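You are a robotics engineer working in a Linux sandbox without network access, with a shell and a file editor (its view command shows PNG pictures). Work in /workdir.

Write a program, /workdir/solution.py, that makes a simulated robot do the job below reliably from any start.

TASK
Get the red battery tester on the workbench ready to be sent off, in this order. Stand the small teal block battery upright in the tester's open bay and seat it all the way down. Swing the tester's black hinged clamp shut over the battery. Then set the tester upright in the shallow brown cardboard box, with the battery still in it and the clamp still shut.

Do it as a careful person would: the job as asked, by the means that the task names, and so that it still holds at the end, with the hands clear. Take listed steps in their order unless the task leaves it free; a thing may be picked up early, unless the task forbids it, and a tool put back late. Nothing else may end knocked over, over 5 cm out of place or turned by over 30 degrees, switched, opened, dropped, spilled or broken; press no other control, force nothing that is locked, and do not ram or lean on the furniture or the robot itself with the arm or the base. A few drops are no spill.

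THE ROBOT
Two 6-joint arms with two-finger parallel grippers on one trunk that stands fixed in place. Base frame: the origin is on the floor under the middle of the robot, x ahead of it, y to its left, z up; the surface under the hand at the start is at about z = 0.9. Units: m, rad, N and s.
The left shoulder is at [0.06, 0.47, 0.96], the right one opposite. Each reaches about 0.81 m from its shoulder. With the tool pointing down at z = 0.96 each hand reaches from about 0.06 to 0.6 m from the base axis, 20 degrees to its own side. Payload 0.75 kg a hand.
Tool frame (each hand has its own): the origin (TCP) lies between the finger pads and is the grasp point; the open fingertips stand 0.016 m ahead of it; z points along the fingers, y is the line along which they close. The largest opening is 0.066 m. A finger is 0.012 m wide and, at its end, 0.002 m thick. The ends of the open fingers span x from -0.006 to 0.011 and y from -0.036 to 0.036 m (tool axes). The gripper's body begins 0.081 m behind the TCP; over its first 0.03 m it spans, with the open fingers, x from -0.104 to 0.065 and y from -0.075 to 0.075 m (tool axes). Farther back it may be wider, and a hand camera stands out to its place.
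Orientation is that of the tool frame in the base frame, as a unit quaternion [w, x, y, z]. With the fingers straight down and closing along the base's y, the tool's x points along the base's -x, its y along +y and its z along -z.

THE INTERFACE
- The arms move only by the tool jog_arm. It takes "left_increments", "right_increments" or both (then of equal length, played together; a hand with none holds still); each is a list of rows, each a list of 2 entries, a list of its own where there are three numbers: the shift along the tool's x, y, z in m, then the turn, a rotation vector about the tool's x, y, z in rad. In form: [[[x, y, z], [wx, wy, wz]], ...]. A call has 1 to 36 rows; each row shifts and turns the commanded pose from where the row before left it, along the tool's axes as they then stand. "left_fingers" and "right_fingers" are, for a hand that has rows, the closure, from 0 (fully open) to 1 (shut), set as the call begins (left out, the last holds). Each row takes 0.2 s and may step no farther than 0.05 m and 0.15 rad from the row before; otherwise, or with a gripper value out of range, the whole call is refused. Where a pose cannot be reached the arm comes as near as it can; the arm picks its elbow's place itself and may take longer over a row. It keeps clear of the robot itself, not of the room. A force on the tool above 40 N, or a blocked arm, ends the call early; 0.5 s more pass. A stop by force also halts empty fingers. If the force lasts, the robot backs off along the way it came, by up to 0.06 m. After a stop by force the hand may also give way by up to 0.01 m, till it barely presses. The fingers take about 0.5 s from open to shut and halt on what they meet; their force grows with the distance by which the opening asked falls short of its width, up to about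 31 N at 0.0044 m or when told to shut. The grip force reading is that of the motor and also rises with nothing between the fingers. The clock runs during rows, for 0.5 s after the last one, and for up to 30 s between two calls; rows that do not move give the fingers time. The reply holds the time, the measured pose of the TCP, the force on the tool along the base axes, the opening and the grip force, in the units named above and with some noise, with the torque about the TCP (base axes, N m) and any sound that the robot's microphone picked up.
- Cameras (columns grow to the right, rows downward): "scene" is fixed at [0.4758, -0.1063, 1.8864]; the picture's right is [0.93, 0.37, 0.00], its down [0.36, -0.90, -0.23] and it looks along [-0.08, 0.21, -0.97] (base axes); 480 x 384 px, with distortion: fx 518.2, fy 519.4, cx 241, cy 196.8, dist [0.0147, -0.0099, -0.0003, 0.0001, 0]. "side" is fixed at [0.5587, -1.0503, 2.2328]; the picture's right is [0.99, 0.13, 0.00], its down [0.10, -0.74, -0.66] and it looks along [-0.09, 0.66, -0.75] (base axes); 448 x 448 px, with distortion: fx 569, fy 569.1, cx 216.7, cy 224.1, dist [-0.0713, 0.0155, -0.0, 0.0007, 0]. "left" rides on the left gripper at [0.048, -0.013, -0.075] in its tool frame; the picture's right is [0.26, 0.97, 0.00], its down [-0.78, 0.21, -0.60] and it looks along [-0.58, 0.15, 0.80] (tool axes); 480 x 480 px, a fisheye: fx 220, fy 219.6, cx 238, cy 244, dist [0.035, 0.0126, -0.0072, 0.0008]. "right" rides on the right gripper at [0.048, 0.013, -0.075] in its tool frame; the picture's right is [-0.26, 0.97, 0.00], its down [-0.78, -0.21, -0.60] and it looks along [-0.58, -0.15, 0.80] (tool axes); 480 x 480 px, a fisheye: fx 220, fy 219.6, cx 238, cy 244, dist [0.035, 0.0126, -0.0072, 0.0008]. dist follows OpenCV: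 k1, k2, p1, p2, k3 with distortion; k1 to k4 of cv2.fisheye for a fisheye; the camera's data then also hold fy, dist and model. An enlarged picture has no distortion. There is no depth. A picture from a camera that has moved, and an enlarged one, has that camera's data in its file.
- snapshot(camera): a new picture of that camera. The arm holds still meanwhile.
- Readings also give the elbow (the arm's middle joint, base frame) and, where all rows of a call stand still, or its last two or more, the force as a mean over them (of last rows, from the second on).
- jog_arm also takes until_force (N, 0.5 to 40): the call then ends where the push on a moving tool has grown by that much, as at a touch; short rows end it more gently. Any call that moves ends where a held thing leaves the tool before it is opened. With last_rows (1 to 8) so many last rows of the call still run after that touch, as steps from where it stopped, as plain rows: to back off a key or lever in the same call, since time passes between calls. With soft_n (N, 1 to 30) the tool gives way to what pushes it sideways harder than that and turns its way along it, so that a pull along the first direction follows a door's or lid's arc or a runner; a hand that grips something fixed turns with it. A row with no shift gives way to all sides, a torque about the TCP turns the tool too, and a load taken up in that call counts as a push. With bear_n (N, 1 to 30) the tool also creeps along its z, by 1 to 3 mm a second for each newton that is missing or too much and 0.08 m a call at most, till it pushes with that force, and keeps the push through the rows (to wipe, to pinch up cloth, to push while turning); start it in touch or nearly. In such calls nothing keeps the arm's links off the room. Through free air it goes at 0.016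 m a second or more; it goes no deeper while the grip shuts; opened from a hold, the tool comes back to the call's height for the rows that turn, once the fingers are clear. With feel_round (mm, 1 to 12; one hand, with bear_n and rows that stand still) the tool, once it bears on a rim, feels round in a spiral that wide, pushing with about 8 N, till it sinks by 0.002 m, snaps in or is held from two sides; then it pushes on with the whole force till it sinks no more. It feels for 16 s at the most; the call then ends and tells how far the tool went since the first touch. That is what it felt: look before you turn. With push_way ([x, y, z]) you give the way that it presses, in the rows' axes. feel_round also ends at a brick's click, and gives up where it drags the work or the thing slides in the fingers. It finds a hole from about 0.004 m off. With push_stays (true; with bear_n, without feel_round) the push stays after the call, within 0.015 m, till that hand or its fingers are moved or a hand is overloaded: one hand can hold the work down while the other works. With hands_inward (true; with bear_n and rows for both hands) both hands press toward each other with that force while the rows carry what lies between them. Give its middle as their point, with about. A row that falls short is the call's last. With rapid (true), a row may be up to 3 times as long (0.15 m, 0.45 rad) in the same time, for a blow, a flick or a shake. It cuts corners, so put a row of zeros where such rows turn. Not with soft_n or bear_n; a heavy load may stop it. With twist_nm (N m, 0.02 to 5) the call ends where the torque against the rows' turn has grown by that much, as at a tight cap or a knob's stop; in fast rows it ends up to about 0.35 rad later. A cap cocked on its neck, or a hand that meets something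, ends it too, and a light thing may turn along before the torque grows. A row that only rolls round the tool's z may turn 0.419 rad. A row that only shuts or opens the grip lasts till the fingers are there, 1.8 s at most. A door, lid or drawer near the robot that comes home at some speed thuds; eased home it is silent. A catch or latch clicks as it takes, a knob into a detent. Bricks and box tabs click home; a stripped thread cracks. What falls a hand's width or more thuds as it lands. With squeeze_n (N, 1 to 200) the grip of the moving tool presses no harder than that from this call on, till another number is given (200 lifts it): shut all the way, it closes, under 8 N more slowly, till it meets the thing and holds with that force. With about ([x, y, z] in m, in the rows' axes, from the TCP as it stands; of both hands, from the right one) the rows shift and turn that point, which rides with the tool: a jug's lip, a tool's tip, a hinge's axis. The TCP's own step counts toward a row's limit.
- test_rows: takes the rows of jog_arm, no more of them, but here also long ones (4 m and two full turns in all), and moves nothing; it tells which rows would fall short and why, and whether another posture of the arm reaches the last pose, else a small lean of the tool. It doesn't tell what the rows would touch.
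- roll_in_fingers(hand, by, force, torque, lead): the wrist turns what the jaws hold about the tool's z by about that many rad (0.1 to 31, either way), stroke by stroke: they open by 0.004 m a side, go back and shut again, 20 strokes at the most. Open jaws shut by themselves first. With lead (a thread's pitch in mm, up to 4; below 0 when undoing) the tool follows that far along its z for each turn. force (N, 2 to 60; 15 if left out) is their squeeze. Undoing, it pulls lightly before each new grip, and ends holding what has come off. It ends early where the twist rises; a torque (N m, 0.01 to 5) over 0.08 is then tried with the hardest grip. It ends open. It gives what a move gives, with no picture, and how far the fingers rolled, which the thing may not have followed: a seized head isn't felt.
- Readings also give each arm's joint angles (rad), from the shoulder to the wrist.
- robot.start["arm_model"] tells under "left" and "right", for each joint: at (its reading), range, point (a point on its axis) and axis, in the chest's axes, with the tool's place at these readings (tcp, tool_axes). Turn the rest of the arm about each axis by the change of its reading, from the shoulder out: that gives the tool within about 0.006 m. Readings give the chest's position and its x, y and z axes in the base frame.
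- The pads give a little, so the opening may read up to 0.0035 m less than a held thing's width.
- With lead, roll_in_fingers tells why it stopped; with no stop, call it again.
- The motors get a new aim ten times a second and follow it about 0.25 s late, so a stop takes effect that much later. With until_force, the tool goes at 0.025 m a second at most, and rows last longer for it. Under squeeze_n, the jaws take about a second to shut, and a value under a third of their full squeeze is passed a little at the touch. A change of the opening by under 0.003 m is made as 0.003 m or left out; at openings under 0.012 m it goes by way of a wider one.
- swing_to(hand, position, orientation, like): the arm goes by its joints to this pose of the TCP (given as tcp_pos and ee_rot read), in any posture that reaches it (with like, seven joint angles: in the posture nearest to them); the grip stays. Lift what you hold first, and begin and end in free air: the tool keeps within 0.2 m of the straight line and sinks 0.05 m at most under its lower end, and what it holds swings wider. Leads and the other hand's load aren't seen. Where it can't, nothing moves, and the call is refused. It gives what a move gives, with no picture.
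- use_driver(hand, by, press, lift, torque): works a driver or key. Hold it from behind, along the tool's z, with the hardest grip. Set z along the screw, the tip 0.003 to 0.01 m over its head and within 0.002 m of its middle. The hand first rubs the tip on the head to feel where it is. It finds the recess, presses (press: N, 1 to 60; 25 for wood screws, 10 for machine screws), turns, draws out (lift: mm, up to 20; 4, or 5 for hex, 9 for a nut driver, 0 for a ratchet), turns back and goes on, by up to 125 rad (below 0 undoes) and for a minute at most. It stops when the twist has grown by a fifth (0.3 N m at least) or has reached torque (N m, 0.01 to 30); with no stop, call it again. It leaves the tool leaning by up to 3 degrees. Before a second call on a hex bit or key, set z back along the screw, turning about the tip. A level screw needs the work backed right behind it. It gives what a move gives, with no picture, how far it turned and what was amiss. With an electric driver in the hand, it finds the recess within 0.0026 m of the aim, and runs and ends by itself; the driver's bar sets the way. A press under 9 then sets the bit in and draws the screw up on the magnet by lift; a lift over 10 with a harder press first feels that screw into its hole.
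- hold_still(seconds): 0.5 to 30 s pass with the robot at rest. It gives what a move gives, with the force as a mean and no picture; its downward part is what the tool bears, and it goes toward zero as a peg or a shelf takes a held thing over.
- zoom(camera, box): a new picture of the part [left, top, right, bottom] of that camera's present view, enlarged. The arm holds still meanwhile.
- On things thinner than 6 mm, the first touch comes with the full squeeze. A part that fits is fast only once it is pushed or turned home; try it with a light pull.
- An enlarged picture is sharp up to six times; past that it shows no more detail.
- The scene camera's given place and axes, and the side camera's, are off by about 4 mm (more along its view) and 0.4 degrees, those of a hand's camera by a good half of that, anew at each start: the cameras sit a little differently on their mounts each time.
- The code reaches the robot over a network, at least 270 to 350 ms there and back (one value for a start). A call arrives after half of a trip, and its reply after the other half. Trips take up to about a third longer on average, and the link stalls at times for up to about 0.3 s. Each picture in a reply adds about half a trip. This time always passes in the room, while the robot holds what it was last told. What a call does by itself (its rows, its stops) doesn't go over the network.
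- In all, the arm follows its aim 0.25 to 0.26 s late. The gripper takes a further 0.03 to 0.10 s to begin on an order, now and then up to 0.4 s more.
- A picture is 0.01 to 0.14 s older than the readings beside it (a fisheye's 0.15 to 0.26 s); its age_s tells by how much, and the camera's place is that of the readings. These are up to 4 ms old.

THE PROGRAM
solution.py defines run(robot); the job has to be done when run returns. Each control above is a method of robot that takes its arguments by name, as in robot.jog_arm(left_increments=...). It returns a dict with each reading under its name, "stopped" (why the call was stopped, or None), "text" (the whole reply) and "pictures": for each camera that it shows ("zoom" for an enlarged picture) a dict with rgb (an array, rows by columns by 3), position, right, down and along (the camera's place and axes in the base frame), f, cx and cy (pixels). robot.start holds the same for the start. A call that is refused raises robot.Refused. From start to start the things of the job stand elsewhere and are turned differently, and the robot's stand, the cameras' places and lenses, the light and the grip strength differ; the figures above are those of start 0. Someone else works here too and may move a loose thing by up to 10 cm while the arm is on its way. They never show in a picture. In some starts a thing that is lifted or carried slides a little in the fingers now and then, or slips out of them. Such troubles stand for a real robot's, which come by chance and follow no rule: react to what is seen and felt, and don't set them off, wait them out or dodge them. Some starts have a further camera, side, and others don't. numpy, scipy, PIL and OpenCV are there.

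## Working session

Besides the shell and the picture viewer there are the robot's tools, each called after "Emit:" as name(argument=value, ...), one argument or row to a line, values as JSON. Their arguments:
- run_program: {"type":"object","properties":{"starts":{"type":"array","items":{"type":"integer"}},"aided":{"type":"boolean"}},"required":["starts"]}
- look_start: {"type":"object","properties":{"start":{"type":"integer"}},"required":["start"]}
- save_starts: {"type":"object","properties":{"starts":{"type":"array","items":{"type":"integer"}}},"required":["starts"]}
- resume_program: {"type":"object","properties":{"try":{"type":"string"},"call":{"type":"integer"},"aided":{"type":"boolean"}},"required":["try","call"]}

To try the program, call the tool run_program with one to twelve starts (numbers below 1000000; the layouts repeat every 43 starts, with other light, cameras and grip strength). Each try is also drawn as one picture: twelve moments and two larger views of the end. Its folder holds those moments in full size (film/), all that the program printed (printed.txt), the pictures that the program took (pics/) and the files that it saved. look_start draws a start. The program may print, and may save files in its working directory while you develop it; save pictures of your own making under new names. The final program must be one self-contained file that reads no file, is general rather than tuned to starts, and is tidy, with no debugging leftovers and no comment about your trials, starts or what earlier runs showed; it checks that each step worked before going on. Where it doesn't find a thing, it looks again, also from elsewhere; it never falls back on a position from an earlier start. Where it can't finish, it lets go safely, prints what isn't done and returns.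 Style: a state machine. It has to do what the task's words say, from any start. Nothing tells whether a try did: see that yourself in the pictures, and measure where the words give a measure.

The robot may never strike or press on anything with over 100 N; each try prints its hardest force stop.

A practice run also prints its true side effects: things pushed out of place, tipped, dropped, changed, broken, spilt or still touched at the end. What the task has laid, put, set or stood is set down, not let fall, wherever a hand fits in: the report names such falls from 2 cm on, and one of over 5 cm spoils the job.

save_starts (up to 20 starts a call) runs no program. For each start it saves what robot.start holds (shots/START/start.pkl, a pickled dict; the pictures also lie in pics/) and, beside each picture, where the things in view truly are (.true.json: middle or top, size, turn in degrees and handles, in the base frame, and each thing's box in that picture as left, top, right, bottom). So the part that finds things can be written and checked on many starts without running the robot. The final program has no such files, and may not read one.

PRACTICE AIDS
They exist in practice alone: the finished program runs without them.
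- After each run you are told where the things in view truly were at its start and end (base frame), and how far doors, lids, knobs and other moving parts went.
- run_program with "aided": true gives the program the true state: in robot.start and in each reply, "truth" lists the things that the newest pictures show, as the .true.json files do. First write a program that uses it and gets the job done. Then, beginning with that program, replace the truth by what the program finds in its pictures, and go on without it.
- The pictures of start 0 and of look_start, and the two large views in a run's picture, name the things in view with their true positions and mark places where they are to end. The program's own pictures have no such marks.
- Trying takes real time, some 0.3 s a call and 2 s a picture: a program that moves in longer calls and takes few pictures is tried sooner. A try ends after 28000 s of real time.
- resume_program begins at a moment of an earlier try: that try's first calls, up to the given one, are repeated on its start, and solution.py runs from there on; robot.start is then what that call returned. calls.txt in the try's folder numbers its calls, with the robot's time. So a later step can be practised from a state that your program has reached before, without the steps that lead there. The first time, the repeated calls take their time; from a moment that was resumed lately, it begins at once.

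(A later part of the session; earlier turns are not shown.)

```bash
cd /workdir && ls && wc -l src/* && cat mk.sh && cat src/a_geom.py src/c_arm.py
```

```text
__pycache__
dev
mk.sh
mont.py
pics
runs
shots
solution.py
src
start0
tab.py
  166 src/a_geom.py
  524 src/b_pic.py
  194 src/c_arm.py
  370 src/d_plan.py
  459 src/e_job.py
 1713 total
#!/bin/sh
cd /workdir
if [ "$1" = final ]; then cat src/[a-e]_*.py > solution.py; else cat src/[a-e]_*.py dev/dbg.py > solution.py; fi
python3 -m py_compile solution.py && echo built
import contextlib
import enum
import functools
import itertools

import cv2
import numpy as np
from scipy.ndimage import map_coordinates
from scipy.spatial.transform import Rotation

MM = 1e-3
DEG = np.pi / 180
EYE = np.eye(3)
UP = EYE[2]
HERE = np.eye(4)
BENCH = 0.9


# ---------------------------------------------------------------- geometry

def rot(vector):
    return Rotation.from_rotvec(vector).as_matrix()


def rot_vector(matrix):
    return Rotation.from_matrix(matrix).as_rotvec()


def rot_z(angle):
    return rot(UP * angle)


def pose(matrix=EYE, point=(0, 0, 0)):
    out = np.eye(4)
    out[:3, :3], out[:3, 3] = matrix, point
    return out


def flat_pose(x, y, yaw, z=BENCH):
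    return pose(rot_z(yaw), (x, y, z))


def inverse(T):
    return pose(T[:3, :3].T, -T[:3, :3].T @ T[:3, 3])


def apply(T, points):
    return np.asarray(points, float) @ T[:3, :3].T + T[:3, 3]


def shifted(T, vector):
    return pose(T[:3, :3], T[:3, 3] + vector)


def yaw_of(T):
    return np.arctan2(T[1, 0], T[0, 0])


def lean_of(T):
    return np.arccos(np.clip(T[2, 2], -1, 1))


def wrap(angle, period=2 * np.pi):
    return (angle + period / 2) % period - period / 2


def unit(vectors):
    return vectors / (np.linalg.norm(vectors, axis=-1, keepdims=True) + 1e-12)


def dot(a, b):
    return (a * b).sum(-1)


def gap_between(A, B):
    """Distance and angle between two poses."""
    return np.linalg.norm(A[:3, 3] - B[:3, 3]), np.linalg.norm(rot_vector(A[:3, :3].T @ B[:3, :3]))


def block(x0, x1, y0, y1, z0, z1):
    """A cuboid, given in millimetres, as its lowest and highest corner."""
    return np.array([[x0, y0, z0], [x1, y1, z1]]) * MM


def corners(cuboid):
    return np.array(list(itertools.product(*cuboid.T)))


def grown(cuboid, margin):
    return cuboid + np.array([[-margin], [margin]])


def tool_axes(heading, tilt):
    """Fingers down, leaning by tilt towards heading; the hand camera looks that way too."""
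    return rot_z(heading) @ rot([0, -tilt, 0]) @ np.diag([-1.0, 1.0, -1.0])


# ---------------------------------------------------------------- shapes
# Tester frame: origin under the middle of the case, y towards the clamp's post.
# Battery frame: origin under its foot. In both, the plus mark lies towards x.
# A solid is a pose together with a cuboid.

CASE = block(-60, 60, -50, 50, 0, 30)
COLLAR = block(13.8, 54.2, 8.9, 41.1, 30, 43.5)
BAY = block(18, 50, 13, 37, 30, 43.5)
POST = block(22, 46, 43.1, 50, 28, 78.8)
DISPLAY = block(-51.8, 3.6, 8.9, 35.3, 30, 30.6)
BUTTON = block(24, 44, -32, -12, 30, 40.5)
LAMPS = [block(-45.4, -34.6, -27.6, -16.8, 30, 30), block(-23.4, -12.6, -27.6, -16.8, 30, 30)]
SEAT = np.array([34, 25, 30]) * MM
HINGE = np.array([34, 53, 85]) * MM
CLAMP_OPEN = 115 * DEG
CLAMP_PLATE = block(-15.5, 15.5, -41, -1.5, -3.5, -0.4)
CLAMP_TAB = block(-9, 9, -62, -38, -5.5, 3)
CLAMP_CONTACTS = block(-13, 13, -36, -20, -4, -3.5)
BATTERY = block(-12.8, 12.8, -8.1, 8.1, 0, 44.5)
PLUS_LABEL = block(4, 10.5, -8.7, 8.7, 37, 43.5)
TERMINALS = [block(3.2, 9.4, -3.1, 3.1, 44.5, 49.3), block(-10.3, -2.1, -4.1, 4.1, 44.5, 49.3)]
BATTERY_RESTS = [HERE, pose(rot([np.pi / 2, 0, 0]), (0, BATTERY[1, 2] / 2, BATTERY[1, 1])),
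                 pose(rot([0, np.pi / 2, 0]), (-BATTERY[1, 2] / 2, 0, BATTERY[1, 0]))]
BOX = block(-210, 210, -140, 140, 0, 60)
BOX_WALL, BOX_FLOOR = 3 * MM, 4 * MM
WIDEST = 66 * MM
TIP = np.array([3, 0, 16]) * MM
FINGER_SECTIONS = np.array([[16, -3, 9, 0, 2], [-9, -10, 16, 1, 12], [-34, -19, 22, 2, 23],
                            [-54, -25, 32, 3, 26], [-75, -19, 22, 4, 26]]) * MM


def levelled(T, height):
    """The battery's pose when it is laid on its lowest face at this height."""
    up = T[2, :3] * (abs(T[2, :3]) == abs(T[2, :3]).max())
    axes = rot(np.cross(T[:3, :3] @ unit(up), UP)) @ T[:3, :3]
    T = pose(axes, apply(T, BATTERY.mean(0)) - axes @ BATTERY.mean(0))
    return shifted(T, (height - apply(T, corners(BATTERY))[:, 2].min()) * UP)


def clamp_frame(angle):
    return pose(rot([-angle, 0, 0]), HINGE)


def clamp_solids(angle, T=HERE):
    return [(T @ clamp_frame(angle), part) for part in (CLAMP_PLATE, CLAMP_TAB)]


def tester_solids(T, clamp):
    return [(T, part) for part in (CASE, COLLAR, POST, BUTTON)] + clamp_solids(clamp, T)


def walls(outer, inner):
    """The four walls between two cuboids."""
    found = []
    for axis, side in itertools.product((0, 1), (0, 1)):
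        found.append(outer.copy())
        found[-1][1 - side, axis] = inner[side, axis]
    return found


def box_solids(T):
    return [(T, wall) for wall in walls(BOX, grown(BOX, -BOX_WALL))]


def finger_slices(opening):
    """The corners of the fingers' cross-sections in the tool frame: finger, section, corner."""
    return np.array([[[[x, side * (opening / 2 + y), z] for x in (x0, x1) for y in (y0, y1)]
                      for z, x0, x1, y0, y1 in FINGER_SECTIONS] for side in (-1, 1)])


# ---------------------------------------------------------------- the arm

class Trouble(Exception):
    """A step did not work."""


class Reach:
    """Closed-form joint angles of the left arm, elbow up, for telling what it reaches."""

    def __init__(self, start):
        model = start["arm_model"]["left"]
        chest = pose(np.array(start["chest axes"], float).T, start["chest position"])
        self.shoulder, elbow, wrist, tcp = apply(chest, [model["point"][i] for i in (1, 3, 5)] + [model["tcp"]])
        self.upper, self.lower, self.hand = np.linalg.norm([elbow - self.shoulder, wrist - elbow, tcp - wrist], axis=1)
        used = [0, 1, 3, 4, 5, 6]
        self.limits = np.array(model["range"], float)[used]
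        self.limits[3] = np.clip(self.limits[3], -1.6, 1.6)
        self.limits[4, 0] = 0.25
        self.zero = np.zeros(6)
        now = self.joints(chest @ pose(np.array(model["tool_axes"], float).T, model["tcp"]))[0]
        self.zero[1:3] = (np.array(model["at"], float)[used] - now)[1:3]

    def bearing(self, point):
        return np.arctan2(point[..., 1] - self.shoulder[1], point[..., 0] - self.shoulder[0])

    def distance(self, point):
        return np.linalg.norm(point[..., :2] - self.shoulder[:2], axis=-1)

    def joints(self, T):
        """Joint angles for one or many poses, and how much farther the wrist could go from the shoulder."""
        x, y, z, tcp = np.moveaxis(T[..., :3, :], -1, 0)
        wrist = tcp - self.hand * z
        bearing, out, high = self.bearing(wrist), self.distance(wrist), wrist[..., 2] - self.shoulder[2]
        span, a, b = np.hypot(out, high), self.upper, self.lower
        bend = np.arccos(np.clip((span ** 2 - a ** 2 - b ** 2) / (2 * a * b), -1, 1))
        rise = np.arctan2(high, out) + np.arctan2(b * np.sin(bend), a + b * np.cos(bend))
        c, s = np.cos(bearing), np.sin(bearing)
        forearm = np.stack([c * np.cos(rise - bend), s * np.cos(rise - bend), np.sin(rise - bend)], -1)
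        level, axis = np.stack([-s, c, 0 * c], -1), unit(np.cross(forearm, z))
        twist = np.arctan2(dot(np.cross(axis, level), forearm), dot(level, axis))
        pitch = np.arccos(np.clip(dot(forearm, z), -1, 1))
        roll = np.arctan2(-dot(axis, x), dot(axis, y))
        return np.stack([-bearing, -rise, bend, twist, pitch, roll], -1) + self.zero, a + b - span

    def tool(self, angles):
        """The tool's pose at these joint angles."""
        swing, drop, bend, twist, pitch, roll = angles - self.zero
        upper = rot_z(-swing) @ rot([0, drop, 0])
        lower = upper @ rot([0, bend, 0])
        axes = lower @ rot([-twist, 0, 0]) @ rot([0, pitch + np.pi / 2, 0]) @ rot_z(-roll)
        return pose(axes, self.shoulder + self.upper * upper[:, 0] + self.lower * lower[:, 0] + self.hand * axes[:, 2])

    def room(self, T):
        """How much is left before a limit, in metres; a joint counts with 0.15 m for each radian."""
        angles, stretch = self.joints(T)
        spare = np.minimum(angles - self.limits[:, 0], self.limits[:, 1] - angles)
        return np.minimum(stretch, 0.15 * spare.min(-1))

    def path(self, A, B, step, turn):
        """Poses on a straight line from A to B; the tool rolls the way round that its joint allows."""
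        flip = np.diag([-1.0, 1.0, -1.0])
        ends = np.array([np.r_[T[:3, 3], Rotation.from_matrix(T[:3, :3] @ flip).as_euler("ZXY")] for T in (A, B)])
        roll = self.joints(B)[0][5] - self.joints(A)[0][5] + self.bearing(B[:3, 3]) - self.bearing(A[:3, 3])
        change = ends[1] - ends[0]
        change[3] = roll + wrap(change[3] - roll)
        count = int(max(np.linalg.norm(change[:3]) / step, np.linalg.norm(change[3:]) / turn)) + 1
        states = ends[0] + np.outer(np.arange(1, count + 1) / count, change)
        axes = Rotation.from_euler("ZXY", states[:, 3:]).as_matrix() @ flip
        return [pose(matrix, state[:3]) for matrix, state in zip(axes, states)]


class Hand:
    """The left hand. Its poses are true ones: the readings plus the error that the cameras have shown."""

    SLACK = np.array([0.004, 0.035, 0.016, 0.003, 0.006, 0.004])

    def __init__(self, robot):
        self.robot, self.reply = robot, robot.start
        self.reach = Reach(robot.start)
        self.aim, self.side = self.reading, np.full(6, 0.5)
        self.skew, self.offset = np.zeros(3), np.zeros(3)
        self.lens = Picture(robot.start["pictures"]["left"])
        self.mount = inverse(self.reading) @ self.lens.place

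    @property
    def reading(self):
        w, x, y, z = self.reply["left_ee_rot"]
        return pose(Rotation.from_quat([x, y, z, w]).as_matrix(), self.reply["left_tcp_pos"])

    @property
    def pose(self):
        return self.corrected(self.reading)

    @property
    def opening(self):
        return self.reply["left_opening"]

    def corrected(self, T, way=1):
        """True poses from read ones, or the other way round."""
        out = np.array(T, float).reshape(-1, 4, 4)
        error = rot(np.outer(self.reach.bearing(out[:, :3, 3]), UP)) @ self.skew
        out[:, :3, :3] = rot(way * error) @ out[:, :3, :3]
        out[:, :3, 3] += way * self.offset
        return out.reshape(np.shape(T))

    def room(self, T):
        return self.reach.room(self.corrected(T, -1))

    def correct_by(self, picture, seen, true):
        """Corrects the hand's pose so that a thing seen in its newest picture has this true pose."""
        fix = rot_vector(true[:3, :3] @ (picture.place @ seen)[:3, :3].T)
        self.skew = self.skew + rot_z(-self.reach.bearing(self.reading[:3, 3])) @ fix
        self.offset = self.offset + true[:3, 3] - (self.pose @ self.mount @ seen)[:3, 3]
        picture.place = self.pose @ self.mount

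    def level_by(self, picture, seen, floor):
        """Corrects the hand's lean and height from a thing that stands level at this height."""
        thing = picture.place @ seen
        fix = rot(np.cross(thing[:3, 2], UP))
        spot = self.pose[:3, 3] + fix @ (thing[:3, 3] - self.pose[:3, 3])
        self.correct_by(picture, seen, flat_pose(*spot[:2], yaw_of(fix @ thing[:3, :3]), floor))

    def play(self, aims, opening=None):
        """Sends the commanded pose through these poses, given as the motors read them."""
        options = {} if opening is None else {"left_fingers": float(np.clip(1 - opening / WIDEST, 0, 1))}
        rows = []
        for T in aims:
            distance, angle = gap_between(self.aim, T)
            count = int(max(distance / 0.048, angle / 0.145)) + 1
            for part in self.reach.path(self.aim, T, distance / (count - 0.01), 1) if count > 1 else [T]:
                step, self.aim = inverse(self.aim) @ part, part
                rows.append([step[:3, 3].tolist(), rot_vector(step[:3, :3]).tolist()])
        for first in range(0, len(rows), 36):
            self.reply = self.robot.jog_arm(left_increments=rows[first:first + 36], **options)
            if self.reply["stopped"] or "out of reach" in self.reply["text"]:
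                self.aim = self.reading
                raise Trouble(f"the arm stopped short ({self.reply['stopped'] or 'out of reach'})")

    def move(self, *targets, step=0.03, opening=None):
        """Goes through the targets in straight lines and eases to a halt.

        Friction makes each joint trail its aim, so the aim jumps across that slack where a joint turns back.
        """
        poses = [self.reading]
        for T in self.corrected(targets, -1):
            poses += self.reach.path(poses[-1], T, step, 0.11)
        if gap_between(*poses[-2:])[0] > 6 * MM:
            last = self.reach.path(*poses[-2:], gap_between(*poses[-2:])[0] / 5.99, 1)
            poses[-1:] = last[2], last[4], last[-1]
        wanted, stretch = self.reach.joints(np.array(poses))
        if stretch.min() < min(3 * MM, stretch[0] - MM):
            raise Trouble("the pose is out of the arm's reach")
        lead = self.reach.joints(self.aim)[0] - wanted[0] - self.side * self.SLACK
        aims = []
        for before, angles in zip(wanted, wanted[1:]):
            self.side = np.clip(self.side + (angles - before) / 0.004, 0, 1)
            aims.append(self.reach.tool(angles + lead + self.side * self.SLACK))
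        self.play(aims, opening)

    def is_at(self, target, within, in_height=None):
        """Whether the hand is at the target; unless told otherwise it may be off twice as far in height."""
        miss = (self.pose - target)[:3, 3] / [within, within, in_height or 2 * within]
        return max(np.hypot(*miss[:2]), abs(miss[2])) < 1 and gap_between(self.pose, target)[1] < 1.2 * DEG + 5 * within

    def settle(self, target, within=1.5 * MM, tries=5, in_height=None):
        for _ in range(tries):
            if self.is_at(target, within, in_height):
                break
            self.move(target, step=0.01)
        return self.is_at(target, 2 * within)

    def grip(self, opening):
        self.play([self.aim] * 4, opening)

    def frame_around(self, points):
        """The part of the fisheye's view that holds these points, kept off its rim where it enlarges badly."""
        at = self.lens.project(apply(inverse(self.pose @ self.mount), points)) - self.lens.centre
        half = np.clip(np.ptp(at, axis=0).max() / 2 + 10, 45, 140)
        box = np.clip((at.min(0) + at.max(0)) / 2, -170, 170) + [[-half], [half]]
        far = abs(box).max(0)
        far *= min(1, 230 / np.linalg.norm(far))
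        return (np.clip(box, -far, far) + self.lens.centre).astype(int).ravel().tolist()

    def look(self, points=None):
        """A picture from the hand's camera: the whole view, or enlarged around these points."""
        if points is None:
            data = self.robot.snapshot(camera="left")["pictures"]["left"]
        else:
            data = self.robot.zoom(camera="left", box=self.frame_around(points))["pictures"]["zoom"]
        picture = Picture(data)
        picture.place, picture.reading = self.pose @ self.mount, self.reading
        picture.cover_fingers(self.mount, self.opening)
        return picture
```

```bash
cd /workdir && cat src/d_plan.py
```

```text
# ---------------------------------------------------------------- keeping clear

def skin(cuboid, spacing):
    """Points spread over a cuboid's surface."""
    axes = [np.linspace(low, high, int((high - low) / spacing) + 2) for low, high in cuboid.T]
    points = np.stack(np.meshgrid(*axes), -1).reshape(-1, 3)
    return points[(np.isclose(points, cuboid[0]) | np.isclose(points, cuboid[1])).any(1)]


GRIPPER_BLOCKS = [block(-22, 24, -76, 76, -103, -75), block(24, 65, -27, 1, -94, -71),
                  block(-114, -50, -24, 24, -142, -95), block(-40, 32, -40, 40, -135, -86),
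                  block(-33, 33, -33, 33, -230, -135)]
GRIPPER_BODY = np.vstack([skin(part, spacing * MM) for part, spacing in zip(GRIPPER_BLOCKS, (16, 14, 18, 25, 40))])
BENCH_TOP = (pose(EYE, (0.6, 0, BENCH)), block(-400, 400, -900, 900, -100, 0))
HOPELESS = 50.0
CARRY = 0.082


@functools.lru_cache(maxsize=None)
def gripper_points(opening):
    slices = finger_slices(opening)
    slices = np.concatenate([slices, (slices[:, :, :2] + slices[:, :, 2:]) / 2], 2)
    between = [slices[:, :-1] * (1 - share) + slices[:, 1:] * share for share in (0, 1 / 3, 2 / 3)]
    return np.vstack([np.reshape(between, (-1, 3)), GRIPPER_BODY])


def skin_of(solids):
    return np.vstack([apply(T, skin(cuboid, 16 * MM)) for T, cuboid in solids])


def battery_showing(eye, clamp):
    """The points of a seated battery that show from this place in the tester's frame."""
    solids = tester_solids(HERE, clamp) + [(HERE, grown(BATTERY, -0.3 * MM) + SEAT)]
    return unhidden(skin(BATTERY, 3 * MM) + SEAT, eye, solids)


def clearance(poses, points, solids, most=0.06):
    """For each pose, the least distance of the points that it carries from the solids; negative inside."""
    poses = np.reshape(poses, (-1, 4, 4))
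    least, extent = np.full(len(poses), most), np.linalg.norm(points, axis=1).max()
    for T, cuboid in solids:
        local, half = shifted(inverse(T), -cuboid.mean(0)) @ poses, (cuboid[1] - cuboid[0]) / 2
        near = np.linalg.norm(np.maximum(abs(local[:, :3, 3]) - half, 0), axis=1) < extent + least
        beyond = abs(local[near, :3, :3] @ points.T + local[near, :3, 3:]) - half[:, None]
        gaps = np.sqrt((np.maximum(beyond, 0) ** 2).sum(1)) + np.minimum(beyond.max(1), 0)
        least[near] = np.minimum(least[near], gaps.min(1))
    return least


def shortfall_cost(have, wanted, least):
    return (np.maximum(wanted - have, 0) / (10 * MM)) ** 2 + HOPELESS * (have < least)


def gap_cost(gap):
    return shortfall_cost(gap, 24 * MM, 6 * MM)


# ---------------------------------------------------------------- ways to do each step

def tip_at(point, heading, tilt):
    """The tool's pose with its fingertips at the point."""
    axes = tool_axes(heading, tilt)
    return pose(axes, point - axes @ TIP)


def backed(T, distance):
    return shifted(T, -distance * T[:3, 2])


class Way:
    """One way to do a step: the tool's poses in the frame of the thing it works on, and its cost."""

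    def __init__(self, poses, opening, cost, width=0.0):
        self.poses, self.opening, self.cost, self.width = np.array(poses), opening, cost, width

    def gap(self, frame, solids):
        return clearance(frame @ self.poses, gripper_points(self.opening), solids).min()


def grip_way(grip, opening, cost, width):
    return Way([backed(grip, 0.05), backed(grip, 0.022), grip], opening, cost, width)


def views(point, distance, cost_of):
    """Ways to look at a point; cost_of rates the heading and the tilt."""
    return [Way([tip_at(point, heading, tilt) @ pose(EYE, (-0.018, 0, -distance))], WIDEST, cost_of(heading, tilt))
            for heading in np.arange(0, 360, 20) * DEG for tilt in np.array([5, 20, 35, 50]) * DEG]


def tester_grips(clamp):
    """Grips across the bay's collar, or across the collar and the post."""
    ways = []
    for (x, y, heading, cost), tilt in itertools.product(
            ((34, 20, 90, 0.0), (34, 23, -90, 0.3), (33, 29, 0, 1.0), (34, 29, 180, 1.2)), np.arange(0, 56, 5) * DEG):
        grip = tip_at(np.array([x, y, 34 + 6 * np.sin(tilt)]) * MM, heading * DEG, tilt)
        way = grip_way(grip, 56 * MM if heading % 180 else 53 * MM, cost + (tilt / (50 * DEG)) ** 2, 40.5 * MM)
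        gap = way.gap(HERE, clamp_solids(clamp))
        way.cost += max(8 * MM - gap, 0) / (3 * MM)
        if way.gap(HERE, [(HERE, BUTTON)]) > 4 * MM and gap > 3 * MM:
            ways.append(way)
    return ways


def battery_grip(heading, tilt, depth=23 * MM):
    """A grip in the battery's frame; a heading along its y takes it by the narrow faces."""
    grip = tip_at(np.array([0, 0, BATTERY[1, 2] - depth]) + rot_z(heading)[:, 0] * 2 * MM * np.sin(tilt), heading, tilt)
    width = 2 * abs(grip[:3, 1]) @ BATTERY[1]
    return grip_way(grip, round(width + 24 * MM, 3), 0.0, width)


def insertion_way(grip, width, cost=0.0):
    """Brings the battery, held with this grip, over the bay and down into it, and draws back."""
    seated = shifted(grip, SEAT)
    above = shifted(seated, 0.03 * UP)
    front = shifted(above, np.cross(grip[:3, 1], UP) * -0.03 + 0.012 * UP)
    return Way([front, above, seated, backed(seated, 0.045)], round(width + 8 * MM, 3), cost, width)


def insertions():
    ways = []
    for heading, tilts, depth, cost in ((90, range(15, 51, 5), 23, 0.0), (0, range(30, 51, 5), 13, 7.0),
                                        (180, range(30, 51, 5), 13, 7.5)):
        for tilt in np.array(tilts) * DEG:
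            take = battery_grip(heading * DEG, tilt, depth * MM)
            ways.append(insertion_way(take.poses[-1], take.width, cost + ((tilt - 25 * DEG) / (20 * DEG)) ** 2))
            ways[-1].take = take
    return ways


def clamp_pushes():
    """Ways to lay the inside of one open finger behind the clamp and draw it along its arc."""
    ways = []
    for side, skew, tilt in itertools.product((1, -1), np.arange(-40, 41, 20) * DEG, np.arange(15, 61, 15) * DEG):
        axes = tool_axes(np.arctan2(np.sin(skew), side * np.cos(skew)), tilt)
        pad = TIP + [0, side * WIDEST / 2, -12 * MM]
        lead = 4 * MM + 9 * MM * abs(np.tan(skew))
        spots = [apply(clamp_frame(angle * DEG), [0, -50 * MM, 0]) + [0, lead + extra * MM, 0]
                 for angle, extra in ((115, 20), (115, 0), (100, 0), (85, 0), (70, 0), (55, 0), (42, 0))]
        poses = [pose(axes, spot - axes @ pad) for spot in spots]
        way = Way([backed(poses[0], 0.05)] + poses + [backed(poses[-1], 0.05)], WIDEST,
                  (skew / (35 * DEG)) ** 2 + (tilt / (40 * DEG) - 1) ** 2)
        if (Way(way.poses[:2], WIDEST, 0).gap(HERE, tester_solids(HERE, CLAMP_OPEN)) > 5 * MM
                and way.gap(HERE, tester_solids(HERE, 0.0)) > 8 * MM):
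            ways.append(way)
    return ways


# ---------------------------------------------------------------- planning

class Scene:
    """What is known of the things on the bench."""

    def __init__(self):
        self.tester = self.battery = self.box = None
        self.clamp, self.loaded = CLAMP_OPEN, False
        self.others = []

    @property
    def shut(self):
        return self.clamp < 9 * DEG

    def in_box(self, points, margin=0.0):
        return self.box is not None and (abs(apply(inverse(self.box), points)[..., :2]) < BOX[1, :2] - margin).all()

    def floor_under(self, T):
        return BENCH + BOX_FLOOR * self.in_box(T[:3, 3])

    def floors_near(self, T):
        """The heights above the bench at which the battery may rest about here."""
        near_tester = (abs((inverse(self.tester) @ T)[:2, 3]) < CASE[1, :2] + 0.025).all()
        return [self.floor_under(T) - BENCH] + [self.tester[2, 3] + CASE[1, 2] - BENCH] * int(near_tester)

    def shape(self, name, T=HERE):
        if name == "battery":
            return [(T, BATTERY)]
        return tester_solids(T, self.clamp) + [(T, BATTERY + SEAT)] * self.loaded

    def solids(self, *leave_out):
        solids = self.others + ([] if self.box is None else box_solids(self.box))
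        for name, T in (("tester", self.tester), ("battery", None if self.loaded else self.battery)):
            if T is not None and name not in leave_out:
                solids = solids + self.shape(name, T)
        return solids


class Planner:
    """Chooses among the ways by what the arm reaches and what stands about."""

    def __init__(self, hand, scene):
        self.hand, self.scene = hand, scene
        self.insertions, self.pushes = insertions(), clamp_pushes()
        self.shut_grips, self.open_grips = tester_grips(0.0), tester_grips(CLAMP_OPEN)
        self.battery_grips = [battery_grip(heading * DEG, tilt * DEG)
                              for heading in (0, 90, 180, 270) for tilt in range(-130, 131, 10)]
        self.open_views = views(np.array([15, 20, 45]) * MM, 0.145,
                                lambda heading, tilt: 1 - np.sin(heading) + (tilt / 0.5 - 1) ** 2)
        self.shut_views = views(np.array([15, 10, 45]) * MM, 0.145,
                                lambda heading, tilt: 3 * np.sin(heading) ** 2 + (tilt / 0.3 - 2) ** 2)
        self.battery_views = views(np.zeros(3), 0.12, lambda heading, tilt: (wrap(heading) / 1.5) ** 2 + tilt)
        self.top_views = views(np.zeros(3), 0.06, lambda heading, tilt: wrap(heading) ** 2 + tilt)
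        self.box_views = views(np.zeros(3), 0.36, lambda heading, tilt: wrap(heading) ** 2 + (tilt / 0.6 - 1) ** 2)

    def pose_costs(self, poses):
        """The cost of tool poses by the arm's reach and by how low the gripper's body comes."""
        body = np.vstack([corners(part) for part in GRIPPER_BLOCKS[:3]])
        lowest = (poses[..., 2, :3] @ body.T).min(-1) + poses[..., 2, 3] - BENCH
        awkward = (poses[..., 2, 2] > -np.cos(62 * DEG)) | (abs(poses[..., 2, 1]) > 0.3)
        return (shortfall_cost(self.hand.room(poses), 28 * MM, 6 * MM)
                + shortfall_cost(lowest, 35 * MM, 10 * MM) + 2 * HOPELESS * awkward)

    def costs(self, ways, frames):
        """For each frame and way, its cost without regard to what stands about."""
        poses = np.reshape(frames, (-1, 1, 1, 4, 4)) @ np.array([way.poses for way in ways])
        return self.pose_costs(poses).max(-1) + [way.cost for way in ways]

    def full_costs(self, ways, frame, solids):
        return self.costs(ways, frame)[0] + [gap_cost(way.gap(frame, solids)) for way in ways]

    def best(self, ways, frame, solids, extra=0.0):
        """The cheapest way, with its cost."""
        costs = self.costs(ways, frame)[0] + extra
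        choice, least = None, np.inf
        for index in np.argsort(costs):
            if costs[index] >= least:
                break
            cost = costs[index] + gap_cost(ways[index].gap(frame, solids))
            if cost < least:
                choice, least = ways[index], cost
        return choice, least

    def facing(self, point):
        """A frame at the point with its x pointing away from the shoulder."""
        return pose(rot_z(self.hand.reach.bearing(point)), point)

    def resting_place(self, way):
        """The best place in the box for the tester when it is held in this way, with its cost."""
        box, yaws = self.scene.box, np.arange(0, 360, 10) * DEG
        spots, costs = [], []
        for yaw, margins in itertools.product(yaws, itertools.product((0.016, 0.025, 0.04, 0.06), repeat=2)):
            room = BOX[1, :2] - BOX_WALL - abs(rot_z(yaw)[:2, :2]) @ CASE[1, :2] - margins
            T = flat_pose(0, 0, yaw, BOX_FLOOR)
            spots += [shifted(T, [*(room * signs), 0]) for signs in itertools.product((-1, 1), repeat=2)]
            costs += [sum((max(0.04 - margin, 0) / 0.018) ** 2 for margin in margins)] * 4
        spots = box @ np.array(spots)
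        raised = np.array([way.poses[0], way.poses[-1], shifted(way.poses[-1], CARRY * UP)])
        costs = costs + self.pose_costs(spots[:, None] @ raised).max(-1)
        choice, least, solids = None, np.inf, box_solids(box) + self.scene.others
        for index in np.argsort(costs)[:100]:
            if costs[index] >= least:
                break
            cost = costs[index] + gap_cost(way.gap(spots[index], solids))
            if cost < least:
                choice, least = spots[index], cost
        return choice, least

    def boxing_costs(self):
        return np.array([self.resting_place(way)[1] for way in self.shut_grips])

    def taking_costs(self):
        return self.full_costs([way.take for way in self.insertions], self.scene.battery, self.scene.solids("battery"))

    def tester_steps(self):
        """For each step still to be done on the tester, its ways and what each of them entails elsewhere."""
        steps = [(self.shut_grips, self.boxing_costs())]
        if not self.scene.shut:
            steps.append((self.pushes, 0.0))
        if not self.scene.loaded:
            steps.append((self.insertions, np.minimum(self.taking_costs(), 4.0)))
        return steps

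    def battery_steps(self):
        inserting = self.full_costs(self.insertions, self.scene.tester, self.scene.solids("tester", "battery"))
        return [([way.take for way in self.insertions], inserting - inserting.min())]

    def raising_steps(self):
        """A lying battery is stood up with a grip that suits it both lying and standing."""
        spots = [self.facing(self.scene.battery[:3, 3] * [1, 1, 0] + BENCH * UP) @ pose(rot_z(yaw))
                 for yaw in np.arange(0, 360, 15) * DEG]
        return [(self.battery_grips, self.costs(self.battery_grips, spots).min(0))]

    def outlook(self, name, steps, place):
        """The cost of these steps when the thing stands at this place, and of getting at the battery then."""
        scene = self.scene
        cost = sum(self.best(ways, place, scene.solids(name), extra)[1] for ways, extra in steps)
        if name == "tester" and not scene.loaded:
            solids = scene.solids("tester", "battery") + scene.shape(name, place)
            cost += self.best(self.battery_grips, scene.battery, solids)[1]
        return cost

    def shift(self, name, grips, steps, rest, limit):
        """The best way to put a thing elsewhere on the bench before these steps: grip and place, or None."""
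        now, solids = getattr(self.scene, name), self.scene.solids(name)
        taking = self.full_costs(grips, now, solids)
        grips, taking = [way for way, cost in zip(grips, taking) if cost < HOPELESS], taking[taking < HOPELESS]
        places = np.array([flat_pose(now[0, 3] + dx, now[1, 3] + dy, yaw) @ rest
                           for yaw in np.arange(0, 360, 15) * DEG
                           for dx, dy in itertools.product(np.arange(-6, 7) * 0.03, repeat=2)])
        points = skin_of(self.scene.shape(name))
        edge = 0.04 + abs(points[:, 0]).max()
        places = places[on_bench(places[:, 0, 3] - edge, places[:, 1, 3]) & (places[:, 0, 3] < 0.68)
                        & (self.hand.reach.distance(places[:, :3, 3]) < 0.62)]
        places = places[np.array([not self.scene.in_box(T[:3, 3]) for T in places], bool)]
        costs = shortfall_cost(clearance(places, points, solids), 35 * MM, 12 * MM)
        places, costs = places[costs < HOPELESS], costs[costs < HOPELESS]
        if not grips or not len(places):
            return None
        turns = np.arccos(np.clip((np.trace(now[:3, :3].T @ places[:, :3, :3], 0, 1, 2) - 1) / 2, -1, 1))
        costs += np.linalg.norm(places[:, :3, 3] - now[:3, 3], axis=1) / 0.15 + (turns / 2) ** 2
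        putting = (self.costs(grips, places) + taking).min(1)
        rough = costs + np.where(putting < HOPELESS, putting, np.inf)
        rough += sum((self.costs(ways, places) + extra).min(1) for ways, extra in steps)
        choice = None
        for index in np.argsort(rough)[:60]:
            if rough[index] >= limit:
                break
            grip, own = self.best(grips, places[index], solids, taking)
            cost = own + costs[index] + self.outlook(name, steps, places[index])
            if own < HOPELESS and cost < limit:
                choice, limit = (grip, places[index]), cost
        return choice

    def retreat(self):
        """A pose a little back and up from the hand's, as far as the arm reaches."""
        start = self.hand.pose
        ends = np.array([shifted(backed(start, back), rise * UP) for back, rise in
                         ((0.05, 0.01), (0.035, 0.02), (0.035, 0.005), (0.02, 0.02), (0.0, 0.03), (0.0, 0.0))])
        return ends[np.argmax(np.minimum(self.hand.room(ends), 8 * MM))]

    def route_options(self, start, goal, points):
        """Straight on, up and over, and round the side."""
        reach = self.hand.reach

        def over(T, height, pull=0.0):
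            rise = max(BENCH + height - apply(T, points)[:, 2].min(), 0)
            return shifted(T, rise * UP - min(pull, rise) * rot_z(reach.bearing(T[:3, 3]))[:, 0])

        yield [goal]
        for height, pull in itertools.product((0.02, 0.05, CARRY + 0.005, 0.13, 0.175), (0, 0.03, 0.08)):
            yield [over(start, height, pull), over(goal, height, pull), goal]
        for height, pull in itertools.product((0.11, 0.175), (0, 0.05)):
            yield [backed(start, 0.05), over(backed(start, 0.05), height, pull), over(goal, height, pull), goal]
        for height in (0.025, 0.06, CARRY + 0.005):
            between = reach.path(over(start, height), over(goal, height), 0.01, 0.05)
            for way, distance in itertools.product(np.arange(8) * np.pi / 4, (0.06, 0.13)):
                aside = over(shifted(between[len(between) // 2], distance * rot_z(way)[:, 0]), height)
                yield [over(start, height), aside, over(goal, height), goal]

    def route(self, goal, points, solids, loaded=False):
        """Poses through which the hand, with these points riding on it, gets to the goal most safely."""
        start, choice, least = self.hand.pose, None, HOPELESS
        for vias in self.route_options(start, goal, points):
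            poses = [start]
            for T in vias:
                poses += self.hand.reach.path(poses[-1], T, 0.015, 0.12)
            poses = np.array(poses)
            along = np.r_[0, np.cumsum(np.linalg.norm(np.diff(poses[:, :3, 3], axis=0), axis=1))]
            rooms = self.hand.room(poses)
            cost = (shortfall_cost(rooms, 12 * MM, min(rooms[0], rooms[-1], 3 * MM) - MM).max() + along[-1] / 0.2
                    + loaded * (poses[:, 2, 3].max() - BENCH) / 0.04)
            if cost < least:
                gaps = clearance(poses, points, solids)
                wanted = np.minimum(25 * MM, np.minimum(gaps[0] + 0.4 * along, gaps[-1] + 0.4 * (along[-1] - along)))
                cost += 4 * shortfall_cost(gaps, wanted, np.minimum(wanted - 8 * MM, 3 * MM)).max()
            if cost < least:
                choice, least = vias, cost
        if choice is None:
            raise Trouble("no clear way for the hand")
        return choice
```

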